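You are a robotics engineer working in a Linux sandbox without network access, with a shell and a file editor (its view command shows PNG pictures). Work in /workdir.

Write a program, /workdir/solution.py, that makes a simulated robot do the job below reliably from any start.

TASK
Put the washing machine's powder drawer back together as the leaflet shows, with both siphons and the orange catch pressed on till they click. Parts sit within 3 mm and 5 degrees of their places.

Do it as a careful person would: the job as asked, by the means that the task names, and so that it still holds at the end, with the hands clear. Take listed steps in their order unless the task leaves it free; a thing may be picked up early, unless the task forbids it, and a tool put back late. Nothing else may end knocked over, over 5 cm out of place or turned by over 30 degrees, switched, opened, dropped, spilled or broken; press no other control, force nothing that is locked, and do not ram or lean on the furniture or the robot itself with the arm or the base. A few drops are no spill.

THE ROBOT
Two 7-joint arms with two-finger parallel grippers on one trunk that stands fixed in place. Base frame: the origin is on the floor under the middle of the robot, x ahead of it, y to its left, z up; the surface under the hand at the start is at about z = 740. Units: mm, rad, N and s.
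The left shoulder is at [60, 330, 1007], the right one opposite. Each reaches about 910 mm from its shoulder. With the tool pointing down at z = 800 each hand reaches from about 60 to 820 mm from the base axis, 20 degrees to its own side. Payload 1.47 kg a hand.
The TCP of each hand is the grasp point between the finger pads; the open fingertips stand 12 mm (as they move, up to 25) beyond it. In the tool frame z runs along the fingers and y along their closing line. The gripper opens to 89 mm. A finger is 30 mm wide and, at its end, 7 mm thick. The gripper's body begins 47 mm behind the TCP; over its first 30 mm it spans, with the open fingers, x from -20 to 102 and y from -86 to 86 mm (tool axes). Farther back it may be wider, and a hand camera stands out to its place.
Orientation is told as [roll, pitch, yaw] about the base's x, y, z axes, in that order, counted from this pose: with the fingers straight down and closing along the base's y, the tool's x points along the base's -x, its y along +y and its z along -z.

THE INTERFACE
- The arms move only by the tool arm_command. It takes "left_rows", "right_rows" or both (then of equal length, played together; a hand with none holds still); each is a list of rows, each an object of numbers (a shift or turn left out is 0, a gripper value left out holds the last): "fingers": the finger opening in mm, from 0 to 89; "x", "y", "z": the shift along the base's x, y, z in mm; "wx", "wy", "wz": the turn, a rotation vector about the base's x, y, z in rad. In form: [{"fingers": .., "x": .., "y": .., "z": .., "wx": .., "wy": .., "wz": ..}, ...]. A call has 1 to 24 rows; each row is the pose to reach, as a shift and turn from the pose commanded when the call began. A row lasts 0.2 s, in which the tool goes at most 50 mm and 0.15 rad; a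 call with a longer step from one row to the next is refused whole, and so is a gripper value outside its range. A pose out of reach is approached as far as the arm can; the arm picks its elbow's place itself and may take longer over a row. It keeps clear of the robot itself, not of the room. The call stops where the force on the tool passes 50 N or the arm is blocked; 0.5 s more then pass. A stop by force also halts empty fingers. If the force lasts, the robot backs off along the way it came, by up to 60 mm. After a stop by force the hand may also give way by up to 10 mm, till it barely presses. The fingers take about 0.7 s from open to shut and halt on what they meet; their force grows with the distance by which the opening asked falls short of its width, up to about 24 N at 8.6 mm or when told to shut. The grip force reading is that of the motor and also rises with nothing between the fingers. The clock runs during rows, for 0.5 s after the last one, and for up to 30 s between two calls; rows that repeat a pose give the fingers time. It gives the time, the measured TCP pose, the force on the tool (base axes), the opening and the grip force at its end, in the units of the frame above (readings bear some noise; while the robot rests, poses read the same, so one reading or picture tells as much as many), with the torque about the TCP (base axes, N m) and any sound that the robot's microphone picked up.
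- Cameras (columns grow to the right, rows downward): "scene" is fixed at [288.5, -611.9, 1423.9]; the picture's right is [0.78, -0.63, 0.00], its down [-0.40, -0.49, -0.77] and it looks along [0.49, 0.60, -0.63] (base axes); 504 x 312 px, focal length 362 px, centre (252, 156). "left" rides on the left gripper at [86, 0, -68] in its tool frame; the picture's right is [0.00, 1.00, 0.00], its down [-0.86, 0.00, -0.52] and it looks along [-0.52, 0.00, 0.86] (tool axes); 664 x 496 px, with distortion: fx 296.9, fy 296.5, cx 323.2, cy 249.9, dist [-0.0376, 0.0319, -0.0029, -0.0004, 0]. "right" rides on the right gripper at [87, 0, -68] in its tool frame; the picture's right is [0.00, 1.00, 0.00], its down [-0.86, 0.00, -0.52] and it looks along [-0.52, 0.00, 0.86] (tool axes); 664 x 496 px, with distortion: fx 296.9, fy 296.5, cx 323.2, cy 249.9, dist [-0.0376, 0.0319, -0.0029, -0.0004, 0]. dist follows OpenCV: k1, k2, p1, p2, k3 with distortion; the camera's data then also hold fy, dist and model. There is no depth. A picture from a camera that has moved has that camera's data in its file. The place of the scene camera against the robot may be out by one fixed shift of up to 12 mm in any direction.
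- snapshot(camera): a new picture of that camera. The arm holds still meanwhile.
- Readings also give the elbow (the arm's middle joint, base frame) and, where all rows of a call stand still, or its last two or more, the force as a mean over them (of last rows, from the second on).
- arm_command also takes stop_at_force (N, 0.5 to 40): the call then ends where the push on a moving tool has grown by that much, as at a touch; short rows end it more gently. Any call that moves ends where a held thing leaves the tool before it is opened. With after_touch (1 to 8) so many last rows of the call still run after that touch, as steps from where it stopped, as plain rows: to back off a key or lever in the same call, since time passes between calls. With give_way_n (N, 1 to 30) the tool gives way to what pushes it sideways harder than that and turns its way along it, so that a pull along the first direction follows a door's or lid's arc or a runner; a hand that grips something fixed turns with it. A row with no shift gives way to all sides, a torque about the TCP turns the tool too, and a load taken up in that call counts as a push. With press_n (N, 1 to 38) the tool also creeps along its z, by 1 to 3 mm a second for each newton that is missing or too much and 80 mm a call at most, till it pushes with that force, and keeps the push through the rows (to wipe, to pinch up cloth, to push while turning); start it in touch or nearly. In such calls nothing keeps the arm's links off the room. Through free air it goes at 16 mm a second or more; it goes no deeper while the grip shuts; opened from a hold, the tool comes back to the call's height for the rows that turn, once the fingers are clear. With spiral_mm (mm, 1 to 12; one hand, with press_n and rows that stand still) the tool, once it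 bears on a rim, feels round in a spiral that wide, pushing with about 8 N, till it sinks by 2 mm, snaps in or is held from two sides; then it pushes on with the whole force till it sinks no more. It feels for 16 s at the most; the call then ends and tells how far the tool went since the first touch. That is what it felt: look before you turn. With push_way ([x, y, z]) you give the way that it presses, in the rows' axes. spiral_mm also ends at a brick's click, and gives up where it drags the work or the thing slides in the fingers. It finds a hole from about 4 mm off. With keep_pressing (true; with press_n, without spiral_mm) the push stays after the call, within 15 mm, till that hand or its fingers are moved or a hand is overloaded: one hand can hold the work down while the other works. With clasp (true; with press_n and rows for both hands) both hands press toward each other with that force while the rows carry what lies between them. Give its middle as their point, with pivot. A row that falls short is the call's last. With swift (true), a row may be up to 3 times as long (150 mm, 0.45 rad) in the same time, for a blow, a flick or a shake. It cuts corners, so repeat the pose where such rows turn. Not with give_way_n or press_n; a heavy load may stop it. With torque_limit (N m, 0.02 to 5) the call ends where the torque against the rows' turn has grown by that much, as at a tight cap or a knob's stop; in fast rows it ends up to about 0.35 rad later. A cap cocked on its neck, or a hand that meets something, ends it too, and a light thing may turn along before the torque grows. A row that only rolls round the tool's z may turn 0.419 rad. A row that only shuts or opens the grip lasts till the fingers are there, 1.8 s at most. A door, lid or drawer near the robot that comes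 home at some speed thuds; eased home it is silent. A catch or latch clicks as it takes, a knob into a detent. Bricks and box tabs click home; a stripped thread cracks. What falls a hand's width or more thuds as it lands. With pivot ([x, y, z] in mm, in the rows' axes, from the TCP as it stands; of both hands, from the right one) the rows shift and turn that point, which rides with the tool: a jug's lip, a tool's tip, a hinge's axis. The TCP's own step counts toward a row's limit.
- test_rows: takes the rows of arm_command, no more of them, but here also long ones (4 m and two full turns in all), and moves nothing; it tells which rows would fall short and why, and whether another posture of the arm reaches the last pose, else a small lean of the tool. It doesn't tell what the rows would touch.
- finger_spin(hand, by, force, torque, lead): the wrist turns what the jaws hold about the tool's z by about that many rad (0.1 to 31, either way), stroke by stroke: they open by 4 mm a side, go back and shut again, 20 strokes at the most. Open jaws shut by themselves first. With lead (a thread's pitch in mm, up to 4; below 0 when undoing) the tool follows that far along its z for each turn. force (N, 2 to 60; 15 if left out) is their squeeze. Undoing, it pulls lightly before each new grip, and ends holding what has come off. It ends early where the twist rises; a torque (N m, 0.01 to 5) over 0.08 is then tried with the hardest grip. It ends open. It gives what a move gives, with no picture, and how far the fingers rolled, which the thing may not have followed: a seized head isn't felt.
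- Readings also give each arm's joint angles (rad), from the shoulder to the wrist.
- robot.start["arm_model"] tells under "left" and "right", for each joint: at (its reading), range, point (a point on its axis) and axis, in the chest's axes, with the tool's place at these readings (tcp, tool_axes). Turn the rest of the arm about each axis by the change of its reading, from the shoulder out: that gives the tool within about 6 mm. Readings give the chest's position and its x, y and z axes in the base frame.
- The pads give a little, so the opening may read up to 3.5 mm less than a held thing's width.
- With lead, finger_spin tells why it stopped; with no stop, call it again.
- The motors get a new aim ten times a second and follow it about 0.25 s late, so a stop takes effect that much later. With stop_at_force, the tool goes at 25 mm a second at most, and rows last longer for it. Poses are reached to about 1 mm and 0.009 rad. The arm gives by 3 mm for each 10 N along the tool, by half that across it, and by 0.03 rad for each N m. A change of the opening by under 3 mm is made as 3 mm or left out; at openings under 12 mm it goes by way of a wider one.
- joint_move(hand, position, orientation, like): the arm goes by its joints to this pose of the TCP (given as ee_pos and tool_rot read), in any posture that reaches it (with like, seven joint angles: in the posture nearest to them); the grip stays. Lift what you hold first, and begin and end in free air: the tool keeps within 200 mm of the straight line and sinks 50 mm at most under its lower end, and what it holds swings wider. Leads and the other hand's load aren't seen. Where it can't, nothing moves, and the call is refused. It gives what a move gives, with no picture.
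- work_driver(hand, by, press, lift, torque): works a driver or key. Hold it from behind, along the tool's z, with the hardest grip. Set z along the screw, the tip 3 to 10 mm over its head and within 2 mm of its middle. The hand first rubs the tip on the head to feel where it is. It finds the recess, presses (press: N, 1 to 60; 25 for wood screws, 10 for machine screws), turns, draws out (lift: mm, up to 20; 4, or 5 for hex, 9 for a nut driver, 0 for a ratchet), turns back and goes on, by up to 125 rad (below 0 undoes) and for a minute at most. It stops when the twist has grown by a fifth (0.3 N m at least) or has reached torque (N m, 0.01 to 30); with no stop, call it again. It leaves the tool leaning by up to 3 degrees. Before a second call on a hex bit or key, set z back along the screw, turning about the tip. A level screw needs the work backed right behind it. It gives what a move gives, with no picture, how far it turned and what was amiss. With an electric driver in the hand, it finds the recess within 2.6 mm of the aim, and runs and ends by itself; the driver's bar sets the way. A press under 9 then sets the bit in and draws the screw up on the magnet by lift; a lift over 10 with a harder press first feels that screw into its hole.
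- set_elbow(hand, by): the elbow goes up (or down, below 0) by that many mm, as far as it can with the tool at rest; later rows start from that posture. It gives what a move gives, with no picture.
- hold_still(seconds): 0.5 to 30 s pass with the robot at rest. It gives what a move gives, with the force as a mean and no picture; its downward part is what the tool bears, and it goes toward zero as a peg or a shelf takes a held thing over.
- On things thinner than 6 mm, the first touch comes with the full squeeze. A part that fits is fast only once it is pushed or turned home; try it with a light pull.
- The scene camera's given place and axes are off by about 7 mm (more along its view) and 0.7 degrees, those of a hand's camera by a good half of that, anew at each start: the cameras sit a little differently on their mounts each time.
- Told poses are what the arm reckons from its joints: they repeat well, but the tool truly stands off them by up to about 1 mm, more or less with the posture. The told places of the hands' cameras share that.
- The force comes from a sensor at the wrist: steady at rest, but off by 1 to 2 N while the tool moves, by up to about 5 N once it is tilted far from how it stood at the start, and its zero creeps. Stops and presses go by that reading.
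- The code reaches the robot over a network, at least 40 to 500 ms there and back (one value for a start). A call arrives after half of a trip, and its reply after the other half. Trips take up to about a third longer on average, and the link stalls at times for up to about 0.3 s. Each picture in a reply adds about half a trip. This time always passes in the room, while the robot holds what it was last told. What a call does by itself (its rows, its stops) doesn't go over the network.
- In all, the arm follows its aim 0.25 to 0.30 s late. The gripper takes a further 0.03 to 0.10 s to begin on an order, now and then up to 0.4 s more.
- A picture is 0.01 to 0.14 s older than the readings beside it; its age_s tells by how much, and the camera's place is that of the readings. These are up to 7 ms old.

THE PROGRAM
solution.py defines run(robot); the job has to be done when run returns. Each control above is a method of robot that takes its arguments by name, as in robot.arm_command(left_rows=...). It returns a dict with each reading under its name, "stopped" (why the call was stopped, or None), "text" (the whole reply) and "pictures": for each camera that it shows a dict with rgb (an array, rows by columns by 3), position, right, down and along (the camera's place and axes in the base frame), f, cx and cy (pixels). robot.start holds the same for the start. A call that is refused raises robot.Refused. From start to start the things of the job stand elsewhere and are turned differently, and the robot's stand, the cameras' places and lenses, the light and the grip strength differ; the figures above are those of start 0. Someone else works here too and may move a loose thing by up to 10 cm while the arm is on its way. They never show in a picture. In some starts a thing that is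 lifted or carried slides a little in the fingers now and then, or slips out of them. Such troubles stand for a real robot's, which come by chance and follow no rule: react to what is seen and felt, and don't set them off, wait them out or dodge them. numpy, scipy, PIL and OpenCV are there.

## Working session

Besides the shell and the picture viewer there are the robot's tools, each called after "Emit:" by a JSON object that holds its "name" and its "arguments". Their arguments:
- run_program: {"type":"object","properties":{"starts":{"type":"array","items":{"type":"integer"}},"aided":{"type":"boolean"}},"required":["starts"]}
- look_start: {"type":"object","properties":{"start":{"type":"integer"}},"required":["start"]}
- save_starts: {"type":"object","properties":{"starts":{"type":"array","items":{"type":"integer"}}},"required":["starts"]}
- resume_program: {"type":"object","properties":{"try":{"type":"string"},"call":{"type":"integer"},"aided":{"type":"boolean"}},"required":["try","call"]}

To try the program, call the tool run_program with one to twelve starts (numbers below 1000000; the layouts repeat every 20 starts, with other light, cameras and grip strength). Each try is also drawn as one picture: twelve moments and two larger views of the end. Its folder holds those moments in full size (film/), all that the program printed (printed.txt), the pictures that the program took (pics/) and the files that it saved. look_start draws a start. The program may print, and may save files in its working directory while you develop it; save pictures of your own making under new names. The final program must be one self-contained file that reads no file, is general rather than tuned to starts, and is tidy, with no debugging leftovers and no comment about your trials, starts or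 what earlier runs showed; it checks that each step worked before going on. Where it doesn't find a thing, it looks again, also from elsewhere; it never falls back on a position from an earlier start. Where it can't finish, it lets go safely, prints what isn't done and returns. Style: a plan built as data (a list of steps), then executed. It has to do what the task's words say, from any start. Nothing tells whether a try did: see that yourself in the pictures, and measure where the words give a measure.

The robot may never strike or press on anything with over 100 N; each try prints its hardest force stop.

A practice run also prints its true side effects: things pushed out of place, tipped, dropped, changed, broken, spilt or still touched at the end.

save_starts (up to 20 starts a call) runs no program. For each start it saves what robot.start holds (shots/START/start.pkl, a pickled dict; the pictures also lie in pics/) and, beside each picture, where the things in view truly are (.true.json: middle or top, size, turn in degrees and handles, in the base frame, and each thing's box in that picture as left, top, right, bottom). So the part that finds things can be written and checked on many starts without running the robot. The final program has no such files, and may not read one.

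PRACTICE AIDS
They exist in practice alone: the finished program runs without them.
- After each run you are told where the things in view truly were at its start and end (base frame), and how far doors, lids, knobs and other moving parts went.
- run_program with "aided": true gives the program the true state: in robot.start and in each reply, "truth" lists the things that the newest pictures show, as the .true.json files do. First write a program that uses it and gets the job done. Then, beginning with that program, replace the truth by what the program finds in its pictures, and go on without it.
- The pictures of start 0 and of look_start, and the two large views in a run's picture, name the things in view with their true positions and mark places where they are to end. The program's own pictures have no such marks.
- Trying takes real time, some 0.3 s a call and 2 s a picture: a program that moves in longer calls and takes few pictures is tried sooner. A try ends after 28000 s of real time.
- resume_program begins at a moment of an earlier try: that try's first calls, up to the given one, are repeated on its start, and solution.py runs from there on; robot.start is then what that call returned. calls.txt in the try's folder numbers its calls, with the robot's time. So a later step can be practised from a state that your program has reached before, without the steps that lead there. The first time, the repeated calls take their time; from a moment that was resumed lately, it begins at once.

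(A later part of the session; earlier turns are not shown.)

```bash
cd /workdir && cat src/50_workplace.py
```

```text
# ---------------------------------------------------------------- looking about and getting about

LIKELY, SURE = 0.45, 0.58  # scores of sightings
NEARBY = (2.5, 2.5, 1.5, 0.02, 0.02, 0.06)  # how far a part may be from where it was last seen
CLEAR_Z = TABLE_Z + 77     # above everything loose, wherever it stands
PARKING_SPACE = Solid([(-200, 150, -130, 130, -340, 50)])


class Workplace:
    """What the robot knows of the things on the table, and how it comes to know it."""

    def __init__(self, robot):
        self.robot, self.hands = robot, [Hand(robot, "left"), Hand(robot, "right")]
        self.drawer, self.trays, self.bystanders = make_drawer(), make_trays(), make_bystanders()
        self.parts = make_parts(*self.trays)
        self.overviews, self.drawer_then, self.random = [], None, np.random.default_rng(0)

    @property
    def things(self):
        return [self.drawer, *self.trays, *(part for part in self.parts if not part.fitted)]

    def goal(self, part):
        return self.drawer.T @ pose(part.place)

    def count_in(self, part, fitted=True):
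        """From now on the part is a piece of the drawer, or else a thing of its own again."""
        part.fitted, part.T, shape = fitted, self.goal(part), drawer_shape()
        for piece in self.parts:
            if piece.fitted:
                shape = shape.plus(piece.shape, piece.place)
        self.drawer.reshape(shape)

    def other(self, hand):
        return self.hands[hand is self.hands[0]]

    def holder(self, thing):
        return next((hand for hand in self.hands if hand.load is thing), None)

    def known(self, *but):
        return [(thing.T, thing.shape) for thing in self.things if not thing.lost and thing not in but]

    def obstacles(self, *but):
        return self.known(*but) + [(thing.T, room) for thing, room in self.bystanders.items() if not thing.lost]

    def arm(self, hand):
        return [(hand.T, hand.solid), (hand.forearm_pose(hand.T), FOREARM)]

    def surroundings(self, hand, *but):
        """What is in a hand's way while the other one is parked."""
        return self.obstacles(*but) + [(self.parking(self.other(hand)), PARKING_SPACE)]

    def room(self, hand, poses, fingers=None):
        """At each pose of the tool: the least gap round the arm and its load, and the height of their lowest point."""
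        obstacles = self.obstacles(hand.load) + self.arm(self.other(hand))
        solid = hand.solid if fingers is None else gripper(round(hand.opening), fingers)
        moving = [(solid, poses), (FOREARM, hand.forearm_pose(poses))]
        if hand.load:
            moving.append((hand.load.shape, poses @ inv(hand.grip["G"])))
        return (np.min([clearance(solid, at, obstacles) for solid, at in moving], 0),
                np.min([solid.lowest(at) for solid, at in moving], 0))

    # ---- moving through free air

    def route(self, hand, *targets, fingers=None):
        """Waypoints to the last target: up as far as is needed, across, and down. None where there is no way."""
        height = TABLE_Z
        while height < TABLE_Z + 420:
            start, *rest = (hand.raised(T, height) for T in (hand.T, *targets))
            gap, lowest = self.room(hand, np.concatenate([[start], hand.path(rest, 20, 0.15, start)[0]]), fingers)
            if gap.min() > 8 and lowest.min() > CLEAR_Z - 1:
                waypoints = [start, *rest, targets[-1]]
                lean = max(lean_of(T @ DOWN) for T in waypoints)
                return waypoints if lean < 0.35 or hand.can_follow(waypoints) else None
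            height = max(height, min(T[2, 3] for T in (start, *rest))) + max(CLEAR_Z - lowest.min(), 0 if gap.min() > 8 else 12)
        return None

    def travel(self, hand, *targets, fingers=None):
        """Goes to the last target by way of the others. Returns whether there was a way."""
        waypoints = self.route(hand, *targets, fingers=fingers)
        if waypoints:
            if fingers is not None and hand.solid.lowest(hand.T) < CLEAR_Z - 1:
                hand.go(waypoints[0])
            stop = hand.move(*waypoints, fingers=fingers, rest=1)
            if stop and stop != OUT_OF_REACH:
                raise Trouble(f"the {hand.name} hand stopped: {stop}")
        return bool(waypoints) and not stop

    def parking(self, hand):
        y = np.mean([tray.T[1, 3] for tray in self.trays]) + 420 * hand.side
        return shift(470, y, 1020) @ spin(np.pi) @ DOWN

    def is_parked(self, hand):
        return norm(hand.T - self.parking(hand)) < 40

    def park(self, hand):
        if not self.is_parked(hand) and not self.travel(hand, self.parking(hand)):
            hand.move(hand.raised(hand.T, 1100))
            hand.unfold(self.parking(hand))
        elif hand.wound and not hand.load:
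            hand.unfold(self.parking(hand))

    def make_way(self, hand):
        """Parks the other hand, and unwinds this one's arm where it needs that."""
        self.park(self.other(hand))
        if hand.wound and not hand.load:
            self.park(hand)

    def call(self, spot):
        """The free hand best placed for a spot; the other one makes way."""
        hand = min((hand for hand in self.hands if not hand.load),
                   key=lambda hand: norm((spot - hand.shoulder)[:2]) + 90 * self.is_parked(hand))
        self.make_way(hand)
        return hand

    # ---- taking pictures

    def look(self, hand):
        view, other = hand.look(), self.other(hand)
        view.screens += [(other.T, Solid(finger_boxes(other.opening, margin=1))), *self.arm(other)]
        return view

    def look_at(self, hand, points, distance, count, *but):
        """Views of the points from directions that differ and in which little hides them."""
        centre, views, other = points.mean(0), [], self.other(hand)
        farther, yaw, slant = np.array(list(product((0, 45, 110), turns(16), (0.2, 0.5, 0.8)))).T
        poses = hand.aimed(centre, distance + farther, yaw, slant)
        eyes = (poses @ hand.mount)[:, :3, 3]
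        cost = 0.4 * hand.strain(poses) + 0.3 * farther + 25 * np.abs(slant - 0.55) + self.random.uniform(0, 3, len(poses))
        gap, lowest = self.room(hand, poses, 89)
        cost[(gap < 18) | (lowest < CLEAR_Z)] = np.inf
        screens = [(inv(T), solid) for T, solid in self.known(*but) + self.arm(other)]
        for k in np.flatnonzero(np.isfinite(cost)):
            cost[k] += 70 * np.any([solid.hides(apply(M, eyes[k]), apply(M, points)) for M, solid in screens], 0).mean()
        while len(views) < count:
            k = np.argmin(cost + 3 * np.abs(hand.unwrapped_yaw(poses) - hand.yaw))
            if np.isinf(cost[k]):
                break
            cost[k] = np.inf
            if self.travel(hand, poses[k], fingers=89):
                views.append(self.look(hand))
                angle = norm(unit(eyes - centre) - unit(eyes[k] - centre), axis=1)
                cost += 70 * np.exp(-(angle / 0.6) ** 2)
        return views

    def look_closely(self, hand, thing, count):
        points = apply(thing.T, thing.shape.filling)
        points += thing.centre - points.mean(0)
        return self.look_at(hand, points, 160 + 0.45 * thing.shape.radius, count, thing)

    def on_wood(self, points):
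        """Which points of the table's plane the overviews show as bare table, or hide behind the drawer."""
        bare = np.zeros(len(points), bool)
        for view in self.overviews:
            light, wood = view.image[..., 1], view.masks["wood"]
            wood = wood & (light > 0.6 * np.median(light[wood]))
            bare |= view.shows(points) & (view.at(wood, points) | ~view.shows(points, [self.drawer_then]))
        return bare

    # ---- finding things

    def survey(self):
        """Finds the drawer, the trays and what stands about, from high above."""
        jitter = self.random.uniform(-60, 60, 3) * (1, 1, 0) if self.overviews else 0
        free, batches = [hand for hand in self.hands if not hand.load], []
        for hand in self.hands:
            hand.go(hand.raised(hand.T, 1110))
        for hand in free:
            spots = np.array([(x, 210 * hand.side, TABLE_Z) for x in (430, 610, 790)]) + jitter
            poses = hand.aimed(spots, (460, 460, 540), np.full(3, np.pi), np.array((0.25, 0.25, -0.4)))
            hand.unfold(poses[0])
            batches.append([])
            for T in poses:
                hand.go(hand.raised(T, 0), fingers=89, rest=1)
                batches[-1].append(self.look(hand))
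            hand.go(poses[0])
        self.overviews = sum(batches, [])
        for thing in (self.drawer, *self.trays, *self.bystanders):
            if thing.lost and not self.find_standing(thing, batches) and thing not in self.bystanders:
                raise Trouble(f"the {thing.name} is not to be seen")
        self.drawer_then = self.drawer.T, self.drawer.shape.hull

    def find_standing(self, thing, batches):
        region = (200, -780, TABLE_Z), (1120, 780, TABLE_Z + thing.shape.bounds[:, 2].max())
        rest = shift(z=[TABLE_Z]) @ thing.stance
        sighting = max((find(thing, views, region, self.known(thing), rest) for views in batches), key=evidence)
        if thing.faces_work and (self.drawer.centre - sighting.T[:3, 3]) @ heading(yaw_of(sighting.T) + np.pi / 2) > 0:
            sighting.T = sighting.T @ inv(thing.stance) @ spin(np.pi) @ thing.stance
        return self.accept(thing, sighting, 0.34)

    def accept(self, thing, sighting, least=LIKELY):
        thing.lost = sighting.score < least or sighting.count < 50
        if not thing.lost:
            thing.T, thing.sought = self.settled(thing, sighting.T), False
        return not thing.lost

    def settled(self, thing, T):
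        """The pose made level, and flush with the table or the floor under it, where it nearly is so."""
        if thing not in self.parts:
            return shift(*T[:2, 3], TABLE_Z) @ spin(yaw_of(T)) @ thing.stance
        T = thing.levelled(T)
        on_floor = any(under.covers(apply(T, [thing.shape.middle]))[0] for under in (self.drawer, *self.trays))
        on_table = not self.drawer.covers(apply(T, thing.shape.points), 3).any()
        gap = thing.shape.lowest(T) - (TRAY_Z if on_floor else TABLE_Z) - 0.2
        return shift(z=-gap) @ T if np.abs(T[2, :3]).max() > 0.9999 and abs(gap) < 2.5 and (on_floor or on_table) else T

    def calibrate(self, hand):
        """Finds how the hand's camera sits on its mount, by looking at the drawer from all round."""
        self.make_way(hand)
        drawer = self.drawer
        views = self.look_closely(hand, drawer, 5)
        if not self.accept(drawer, calibrate(hand, drawer.shape, self.settled(drawer, drawer.T), views, self.known(drawer)), 0.52):
            hand.mount_error = np.eye(4)
            raise Trouble("the drawer is not where it was put")

    def take_stock(self, tray):
        """Finds the parts that stand on a tray."""
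        views = self.look_at(self.call(tray.centre), apply(tray.T, tray.shape.bounds), 270, 3, tray)
        self.square_up(tray, views)
        corners = apply(tray.T, tray.shape.bounds)
        for part in sorted((part for part in self.parts if part.tray is tray), key=lambda part: part.colour == "grey"):
            region = corners.min(0), corners.max(0) + (0, 0, 60)
            part.vague = not self.accept(part, find(part, views, region, self.known(part), shift(z=[TRAY_Z])), SURE)
            if part.lost:
                part.T = tray.T
        self.square_up(tray, views)

    def square_up(self, tray, views):
        """Tells which way round a tray lies, by what shows of its holders and by the parts they would run through."""
        def merit(sighting):
            return evidence(sighting) * footing(tray.shape, sighting.T[None], known, 2)[0]

        known = self.known(tray)
        sightings = (refit(tray, T, views, (8, 8, 0.5, 0.002, 0.002, 0.04), known) for T in tray.T @ spin(turns(4)))
        if not self.accept(tray, max(sightings, key=merit), 0.38):
            raise Trouble(f"the {tray.name} has been moved")

    def update(self, views, *but):
        """Corrects the poses of the things that the views show well, and notes which are gone."""
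        for thing in self.things:
            if thing.lost or thing in but or self.holder(thing):
                continue
            known, points = self.known(thing), apply(thing.T, thing.shape.lifted[::7])
            near = [view for view in views if norm(view.camera[:3, 3] - thing.centre) < 290 + thing.shape.radius / 2]
            shown = [view for view in near if view.shows(points, known).mean() > 0.4]
            if shown:
                sighting = refit(thing, thing.T, shown, (2, 2, 0.7, 0.004, 0.004, 2 / thing.shape.radius), known)
                if sighting.count > 60 and not 0.3 < sighting.score < (LIKELY if sighting.count > 600 else SURE):
                    self.accept(thing, sighting)
        for thing in (self.drawer, *self.trays):
            if thing.lost:
                raise Trouble(f"the {thing.name} has been moved")

    def seek(self, part, views, centre, reach):
        """The best sighting of a part, lying anyhow, within reach of a centre."""
        region = (*(centre[:2] - reach), TABLE_Z), (*(centre[:2] + reach), TABLE_Z + 110)
        rests = np.concatenate([part.rests(level, tipped) for level in (TABLE_Z, TRAY_Z) for tipped in (False, True)])
        sightings = [find(part, views, region, self.known(part), rests, tumbled=True)]
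        if norm((self.goal(part)[:3, 3] - centre)[:2]) < reach:
            sightings.append(refit(part, self.goal(part), views, NEARBY, self.known(part)))
        return max(sightings, key=evidence)

    def examine(self, part):
        """Makes a part out from close by, where it is thought to be. Returns whether it is there."""
        part.views = views = self.look_closely(self.call(part.centre), part, 3 if part.vague else 2)
        self.update(views, part)
        sighting = refit(part, part.T, views, NEARBY, self.known(part))
        if views and (part.vague or sighting.score < SURE):
            sighting = max(sighting, self.seek(part, views, part.centre, part.shape.radius + 20), key=evidence)
        part.vague = not self.accept(part, sighting)
        return not part.lost

    def locate(self, part, areas=12):
        """Examines a part; where it is not as last known, seeks it ever farther from there."""
        if not part.lost and self.examine(part):
            return True
        last = np.array([*part.centre[:2], TABLE_Z + 20])
        others = np.array(list(product((400, 590, 780), np.arange(-600, 601, 200), [TABLE_Z + 20])))
        for centre in [last, last, *others[np.argsort(norm(others - last, axis=1))]][:areas]:
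            views = self.look_at(self.call(centre), centre + 70 * heading(turns(8)), 270, 3)
            self.update(views, part)
            part.vague = True
            if views and self.accept(part, self.seek(part, views, centre, 130), 0.35) and self.examine(part):
                return True
        part.T, part.sought = pose(last - part.shape.middle), True
        return False
```

```bash
cd /workdir && cat src/10_geometry.py
```

```text
"""Puts a washing machine's powder drawer back together.

Every thing is a model of boxes and edges. Its pose comes from laying those edges on the pictures of
the hand cameras, and its boxes tell where fingers fit. The plan at the end of the file lists the steps.
"""
from dataclasses import dataclass, field
from functools import cache, cached_property, partial
from itertools import product

import cv2
import numpy as np
from scipy.spatial import cKDTree
from scipy.spatial.transform import Rotation

# ---------------------------------------------------------------- rigid poses (4 x 4, mm), single or stacked

TABLE_Z = 740.0
TRAY_Z = TABLE_Z + 4
inv = np.linalg.inv
norm = np.linalg.norm


def pose(at=(0, 0, 0), turn=(0, 0, 0)):
    at, turn = np.broadcast_arrays(np.asarray(at, float), np.asarray(turn, float))
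    T = np.tile(np.eye(4), (*at.shape[:-1], 1, 1))
    T[..., :3, :3] = Rotation.from_rotvec(turn.reshape(-1, 3).copy()).as_matrix().reshape(*at.shape, 3)
    T[..., :3, 3] = at
    return T


def shift(x=0.0, y=0.0, z=0.0):
    return pose(np.stack(np.broadcast_arrays(x, y, z), -1))


def spin(angle, axis=2):
    return pose(turn=np.multiply.outer(angle, np.eye(3)[axis]))


def apply(T, points):
    """Points (n x 3) under each of the poses, or one point under one pose."""
    moved_points = np.atleast_2d(points) @ np.swapaxes(T[..., :3, :3], -1, -2) + T[..., None, :3, 3]
    return moved_points if np.ndim(points) > 1 else moved_points[..., 0, :]


def turn_of(T):
    return Rotation.from_matrix(T[..., :3, :3]).as_rotvec()


def yaw_of(T):
    return np.arctan2(T[..., 1, 0] - T[..., 0, 1], T[..., 0, 0] + T[..., 1, 1])


def lean_of(T):
    return np.arccos(np.clip(T[..., 2, 2], -1, 1))


def wrap(angle):
    return (angle + np.pi) % (2 * np.pi) - np.pi


def unit(vector):
    return vector / (norm(vector, axis=-1, keepdims=True) + 1e-9)


def heading(angle):
    return np.stack([np.cos(angle), np.sin(angle), np.zeros_like(angle)], -1)


def facing(z, x, at=(0, 0, 0)):
    """The pose whose z axis runs along z, with its x axis as near to x as can be."""
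    z, x = np.broadcast_arrays(unit(z), x)
    y, T = unit(np.cross(z, x)), pose(np.zeros(z.shape) + at)
    T[..., :3, :3] = np.stack([np.cross(y, z), y, z], -1)
    return T


def turns(count):
    return np.arange(count) * 2 * np.pi / count


DOWN = spin(np.pi, 1)  # the tool pointing straight down
DIRECTIONS = np.array([np.sqrt(1 - z * z) * heading(2.39996 * k) + (0, 0, z)
                       for k, z in enumerate(np.linspace(-0.99, 0.99, 120))])

# ---------------------------------------------------------------- solids and shapes


class Solid:
    """Boxes (x0, x1, y0, y1, z0, z1) along the axes of one frame."""

    def __init__(self, boxes):
        self.lo, self.hi = np.array(boxes, float).reshape(-1, 3, 2).transpose(2, 0, 1)
        self.centres, self.halves = (self.lo + self.hi) / 2, (self.hi - self.lo) / 2
        self.corners = np.concatenate([np.where(c, self.lo, self.hi) for c in np.ndindex(2, 2, 2)])
        self.bounds = np.array([np.where(c, self.lo.min(0), self.hi.max(0)) for c in np.ndindex(2, 2, 2)])
        self.middle, self.radius = self.bounds.mean(0), norm(np.ptp(self.bounds, axis=0)) / 2

    @cached_property
    def hull(self):
        return Solid(np.transpose([self.lo.min(0), self.hi.max(0)]))

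    def lowest(self, poses):
        return (poses[..., 2, :3] @ self.corners.T).min(-1) + poses[..., 2, 3]

    def contains(self, points):
        return ((self.lo <= points[:, None]) & (points[:, None] <= self.hi)).all(2).any(1)

    def hides(self, eye, points):
        ray = (points - eye)[:, None]
        ray = np.where(np.abs(ray) < 1e-9, 1e-9, ray)
        a, b = (self.lo - eye) / ray, (self.hi - eye) / ray
        enter, leave = np.minimum(a, b).max(2), np.maximum(a, b).min(2)
        return ((enter < leave) & (enter < 1) & (leave > 0)).any(1)

    def gaps(self, other, poses):
        """The gap to another solid at each of its poses in this one's frame; below 0 they overlap."""
        gaps = norm(apply(poses, other.middle) - self.middle, axis=1) - self.radius - other.radius
        for fixed in (self.hull, self):
            near = np.flatnonzero(gaps < 30)
            for chunk in np.array_split(near, len(near) // 200 + 1):
                gaps[chunk] = fixed.separations(other, poses[chunk])
        return gaps

    def separations(self, other, poses):
        turn = poses[:, :3, :3]
        axes = np.swapaxes(turn, 1, 2)
        crossed = np.cross(np.eye(3)[:, None], axes[:, None]).reshape(-1, 9, 3)
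        crossed = np.where(norm(crossed, axis=2, keepdims=True) > 0.01, unit(crossed), (0, 0, 1))
        axes = np.concatenate([np.broadcast_to(np.eye(3), axes.shape), axes, crossed], 1)
        between = (axes @ np.swapaxes(apply(poses, other.centres), 1, 2))[..., None] - (axes @ self.centres.T)[:, :, None]
        reach = (np.abs(axes @ turn) @ other.halves.T)[..., None] + (np.abs(axes) @ self.halves.T)[:, :, None]
        return (np.abs(between) - reach).max(1).min((1, 2))


class Sketch:
    """Collects the boxes of a thing and points along its edges, step mm apart."""

    def __init__(self, step):
        self.step, self.rows, self.boxes = step, [], []

    def fractions(self, length):
        n = int(length / self.step + 0.63)
        return (np.arange(n) + 0.5) / max(n, 1)

    def edge(self, points, face_a, face_b, smooth=False):
        faces = [np.broadcast_to(f, points.shape) for f in (face_a, face_b)]
        self.rows.append(np.hstack([points, *faces, np.tile((smooth, self.step), (len(points), 1))]))

    def loop(self, x0, x1, y0, y1, z, r=0.0, up=1, out=1):
        """A level rectangle with corners of radius r."""
        hubs = np.array([[x1 - r, y1 - r, z], [x0 + r, y1 - r, z], [x0 + r, y0 + r, z], [x1 - r, y0 + r, z]])
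        for k in range(4):
            arc = heading((k + self.fractions(r * np.pi / 2)) * np.pi / 2)
            self.edge(hubs[k] + r * arc, (0, 0, up), arc * out)
            side, run = heading((k + 1) * np.pi / 2), hubs[(k + 1) % 4] - hubs[k]
            self.edge(hubs[k] + r * side + self.fractions(norm(run))[:, None] * run, (0, 0, up), side * out)
        return hubs

    def ring(self, x, y, r, z):
        self.loop(x - r, x + r, y - r, y + r, z, r)
        return self

    def block(self, x0, x1, y0, y1, z0, z1, r=0.0, wall=0.0, floor=0.0, foot=True):
        """An upright prism; with a wall thickness, a frame; with a floor too, an open tub."""
        hubs = self.loop(x0, x1, y0, y1, z1, r)
        if foot:
            self.loop(x0, x1, y0, y1, z0, r, up=-1)
        facets = 8 if r else 1
        drop = self.fractions(z1 - z0)[:, None] * (0, 0, z0 - z1)
        for k in range(4 * facets):
            a, mid, b = heading((k + np.array([0, 0.5, 1])) * np.pi / 2 / facets)
            self.edge(hubs[k // facets] + r * mid + drop, a, b, r > 0)
        if wall:
            self.loop(x0 + wall, x1 - wall, y0 + wall, y1 - wall, z1, max(r - wall, 0), out=-1)
            xa, xb, ya, yb = x0 + 0.3 * r, x1 - 0.3 * r, y0 + 0.3 * r, y1 - 0.3 * r
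            self.boxes += [(x0, x0 + wall, ya, yb, z0, z1), (x1 - wall, x1, ya, yb, z0, z1),
                           (xa, xb, y0, y0 + wall, z0, z1), (xa, xb, y1 - wall, y1, z0, z1)]
            self.boxes += [(xa, xb, ya, yb, z0, z0 + floor)] if floor else []
        else:
            insets = ((0.03, 0.76), (0.3, 0.3), (0.76, 0.03)) if r else ((0, 0),)
            self.boxes += [(x0 + a * r, x1 - a * r, y0 + b * r, y1 - b * r, z0, z1) for a, b in insets]
        return self

    def rod(self, x, y, r, z0, z1, foot=True):
        return self.block(x - r, x + r, y - r, y + r, z0, z1, r, foot=foot)

    def shape(self):
        return Shape(self.boxes, np.vstack(self.rows))


class Shape(Solid):
    """A solid with the edges that a camera sees of it: none that lie inside it or flush between two boxes."""

    def __init__(self, boxes, rows):
        super().__init__(boxes)
        self.boxes, self.rows = np.array(boxes), rows
        P, a, b = rows[:, :3], rows[:, 3:6], rows[:, 6:9]
        past_a, past_b, past_both = (self.contains(P + 0.3 * d) for d in (a - b, b - a, a + b))
        real = np.where(past_both, past_a != past_b, past_a == past_b)
        outward = np.where((past_both & past_a)[:, None], b - a, np.where((past_both & past_b)[:, None], a - b, a + b))
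        self.points, self.lifted, self.face_a, self.face_b = P[real], (P + 0.25 * outward)[real], a[real], b[real]
        self.along, self.smooth, self.spacing = unit(np.cross(a, b))[real], rows[real, 9] > 0, rows[real, 10]

    def plus(self, other, at):
        """This shape with another one fixed to it."""
        both = Shape(np.vstack([self.boxes, other.boxes + np.repeat(at, 2)]),
                     np.vstack([self.rows, other.rows + np.pad(at, (0, 8))]))
        both.filling = self.filling[~other.hull.hides(np.array([0, 0, 500.0]), self.filling - at)]
        return both

    def visible(self, eye):
        """Indices of the edge points that show from the eye."""
        ray = eye - self.points
        a, b = (ray * self.face_a).sum(1) > 0, (ray * self.face_b).sum(1) > 0
        index = np.flatnonzero(np.where(self.smooth, a != b, a | b))
        return index[~self.hides(eye, self.lifted[index])]

    @cached_property
    def filling(self):
        """Points spread through the inside."""
        rng, volume = np.random.default_rng(0), self.halves.prod(1)
        box = rng.choice(len(volume), 24, p=volume / volume.sum())
        return self.centres[box] + self.halves[box] * rng.uniform(-0.8, 0.8, (24, 3))

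    @cached_property
    def outlines(self):
        """For each of DIRECTIONS, edge points spread evenly over the outline seen from there."""
        table = []
        for direction in DIRECTIONS:
            index = self.visible(self.middle + (300 + 2 * self.radius) * direction)
            run = np.cumsum(self.spacing[index] * norm(np.cross(self.along[index], direction), axis=1))
            table.append(index[np.searchsorted(run, (np.arange(40) + 0.5) / 40 * run[-1])])
        return np.array(table)


LANE_Y = 31.75


def drawer_shape():
    """The origin is under the middle of its body; x runs toward the rail for the front."""
    s = Sketch(4).block(-124.8, 124.8, -64.75, 64.75, 0, 49.7, r=5, wall=2.5, floor=3.7, foot=False)
    s.block(-99, 122.3, -1.4, 1.4, 2.5, 49.8, foot=False)
    s.boxes.append((63, 66, -62, -1.4, 0, 25))
    s.step = 2.5
    s.block(-124.9, -99, -11.9, 11.9, 44.8, 49.8, foot=False)
    s.loop(-115.85, -108.15, -5.85, 5.85, 58.1)
    s.boxes.append((-116, -108, -6, 6, 49.8, 58))
    s.block(124.8, 129.1, -29.8, 29.8, 8, 49.8, foot=False).block(129.2, 133.3, -40, 40, 8, 47.3)
    for x, side in ((-5, 1), (-30, -1)):
        for lane_edge, (x0, x1) in product(((1.4, 6.1), (57.5, 62.25)), ((2.5, 5.8), (-5.8, -2.5))):
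            s.block(x + x0, x + x1, *sorted(np.multiply(lane_edge, side)), 2.5, 42.3, foot=False)
    for x in (-60, 40):
        s.step = 3
        s.ring(x, LANE_Y, 15, 4).rod(x, LANE_Y, 11.5, 2.5, 8, foot=False)
        s.step = 1.5
        s.rod(x, LANE_Y, 4.05, 8, 40.1, foot=False).ring(x, LANE_Y, 2.9, 40.1)
    return s.shape()


def plate_shape(notch=0.0):
    s = Sketch(1.5).block(-2.05, 2.05, -29.5, 29.5, 0.4 + notch, 43.8)
    if notch:
        s.block(-2.05, 2.05, -29.5, -12, 0.4, 0.4 + notch).block(-2.05, 2.05, 12, 29.5, 0.4, 0.4 + notch)
    return s.block(-1.9, 1.9, -11.3, 11.3, 43.8, 61.4, foot=False).shape()


def siphon_shape():
    return Sketch(1.5).rod(0, 0, 10.5, 0.3, 37.5).ring(0, 0, 10.6, 34).shape()


def insert_shape():
    s = Sketch(2).block(-27.45, 27.45, -29.2, 29.2, 0.9, 39.7, r=4.3, wall=2.45, floor=2.45)
    s.block(-2, 2, -26.75, 26.75, 3.35, 39.7, foot=False)
    return s.block(-2, 2, -12.4, 12.4, 39.7, 63.1, foot=False).shape()


def lid_shape():
    s = Sketch(2).block(-54.9, 54.9, -31.5, 31.5, 8, 10.8).rod(0, 0, 14.5, 10.8, 24).ring(0, 0, 11, 24.35)
    return s.block(-53.3, 53.3, -28.85, 28.85, 0, 8).shape()


def catch_shape():
    return Sketch(1.2).block(-10.05, 10.05, -12, 12, 0, 13.7).shape()


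def front_shape():
    s = Sketch(2.5).block(-1.7, 10, -84.7, 84.7, 1.2, 70.8, r=1.5).block(-10.35, -1.7, -46, 46, 49, 54.6)
    s.block(9, 10.4, -50, 50, 10, 31.3)
    return s.block(-10.35, -1.7, -46, -30.9, 2.7, 49).block(-10.35, -1.7, 30.9, 46, 2.7, 49).shape()


def tray_shape(half_depth, holders):
    s = Sketch(4).block(-120, 120, -half_depth, half_depth, 0, 10, r=12, wall=2.5, floor=4, foot=False)
    s.step = 6
    for x, y, half_x, half_y, top in holders:
        s.block(x - half_x, x + half_x, y - half_y, y + half_y, 4, top, wall=2)
    return s.shape()


def tip_depth(opening):
    """How far the fingertips stand beyond the TCP."""
    return np.interp(opening, (0, 12, 22, 35, 50, 70, 89), (24.5, 25.2, 25.2, 24.4, 22.5, 18.6, 12.3))


def finger_boxes(opening, margin=0.0):
    tip, y = tip_depth(opening), opening / 2
    links = [(15, y, y + 7.5, tip - 40, tip), (9, y, y + 12.7, tip - 40, tip - 12), (16.5, y - 1, y + 14.5, tip - 56, tip - 38),
             (9, y, y + 23, -60, tip - 44), (9, y, y + 48, -60, tip - 53), (17, min(y, 10), y + 15, -60, tip - 54)]
    boxes = [(-x, x, *sorted((side * y0, side * y1)), z0, z1) for x, y0, y1, z0, z1 in links for side in (-1, 1)]
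    return np.array(boxes + [(-21, 38, -86, 86, -77, -47)]) + np.tile((-margin, margin), 3)


@cache
def gripper(opening, wider):
    """The fingers as they sweep between two openings, the gripper's body, its camera and the wrist."""
    a, b = finger_boxes(opening), finger_boxes(wider)
    body = [(-38, 38, -86, 86, -110, -77), (30, 112, -24, 24, -115, -47), (-50, 50, -60, 60, -150, -110),
            (-72, 72, -72, 72, -310, -150)]
    return Solid(np.vstack([np.where([True, False] * 3, np.minimum(a, b), np.maximum(a, b)), body]))


FOREARM = Solid([(-58, 58, -58, 58, -58, 350)])
```

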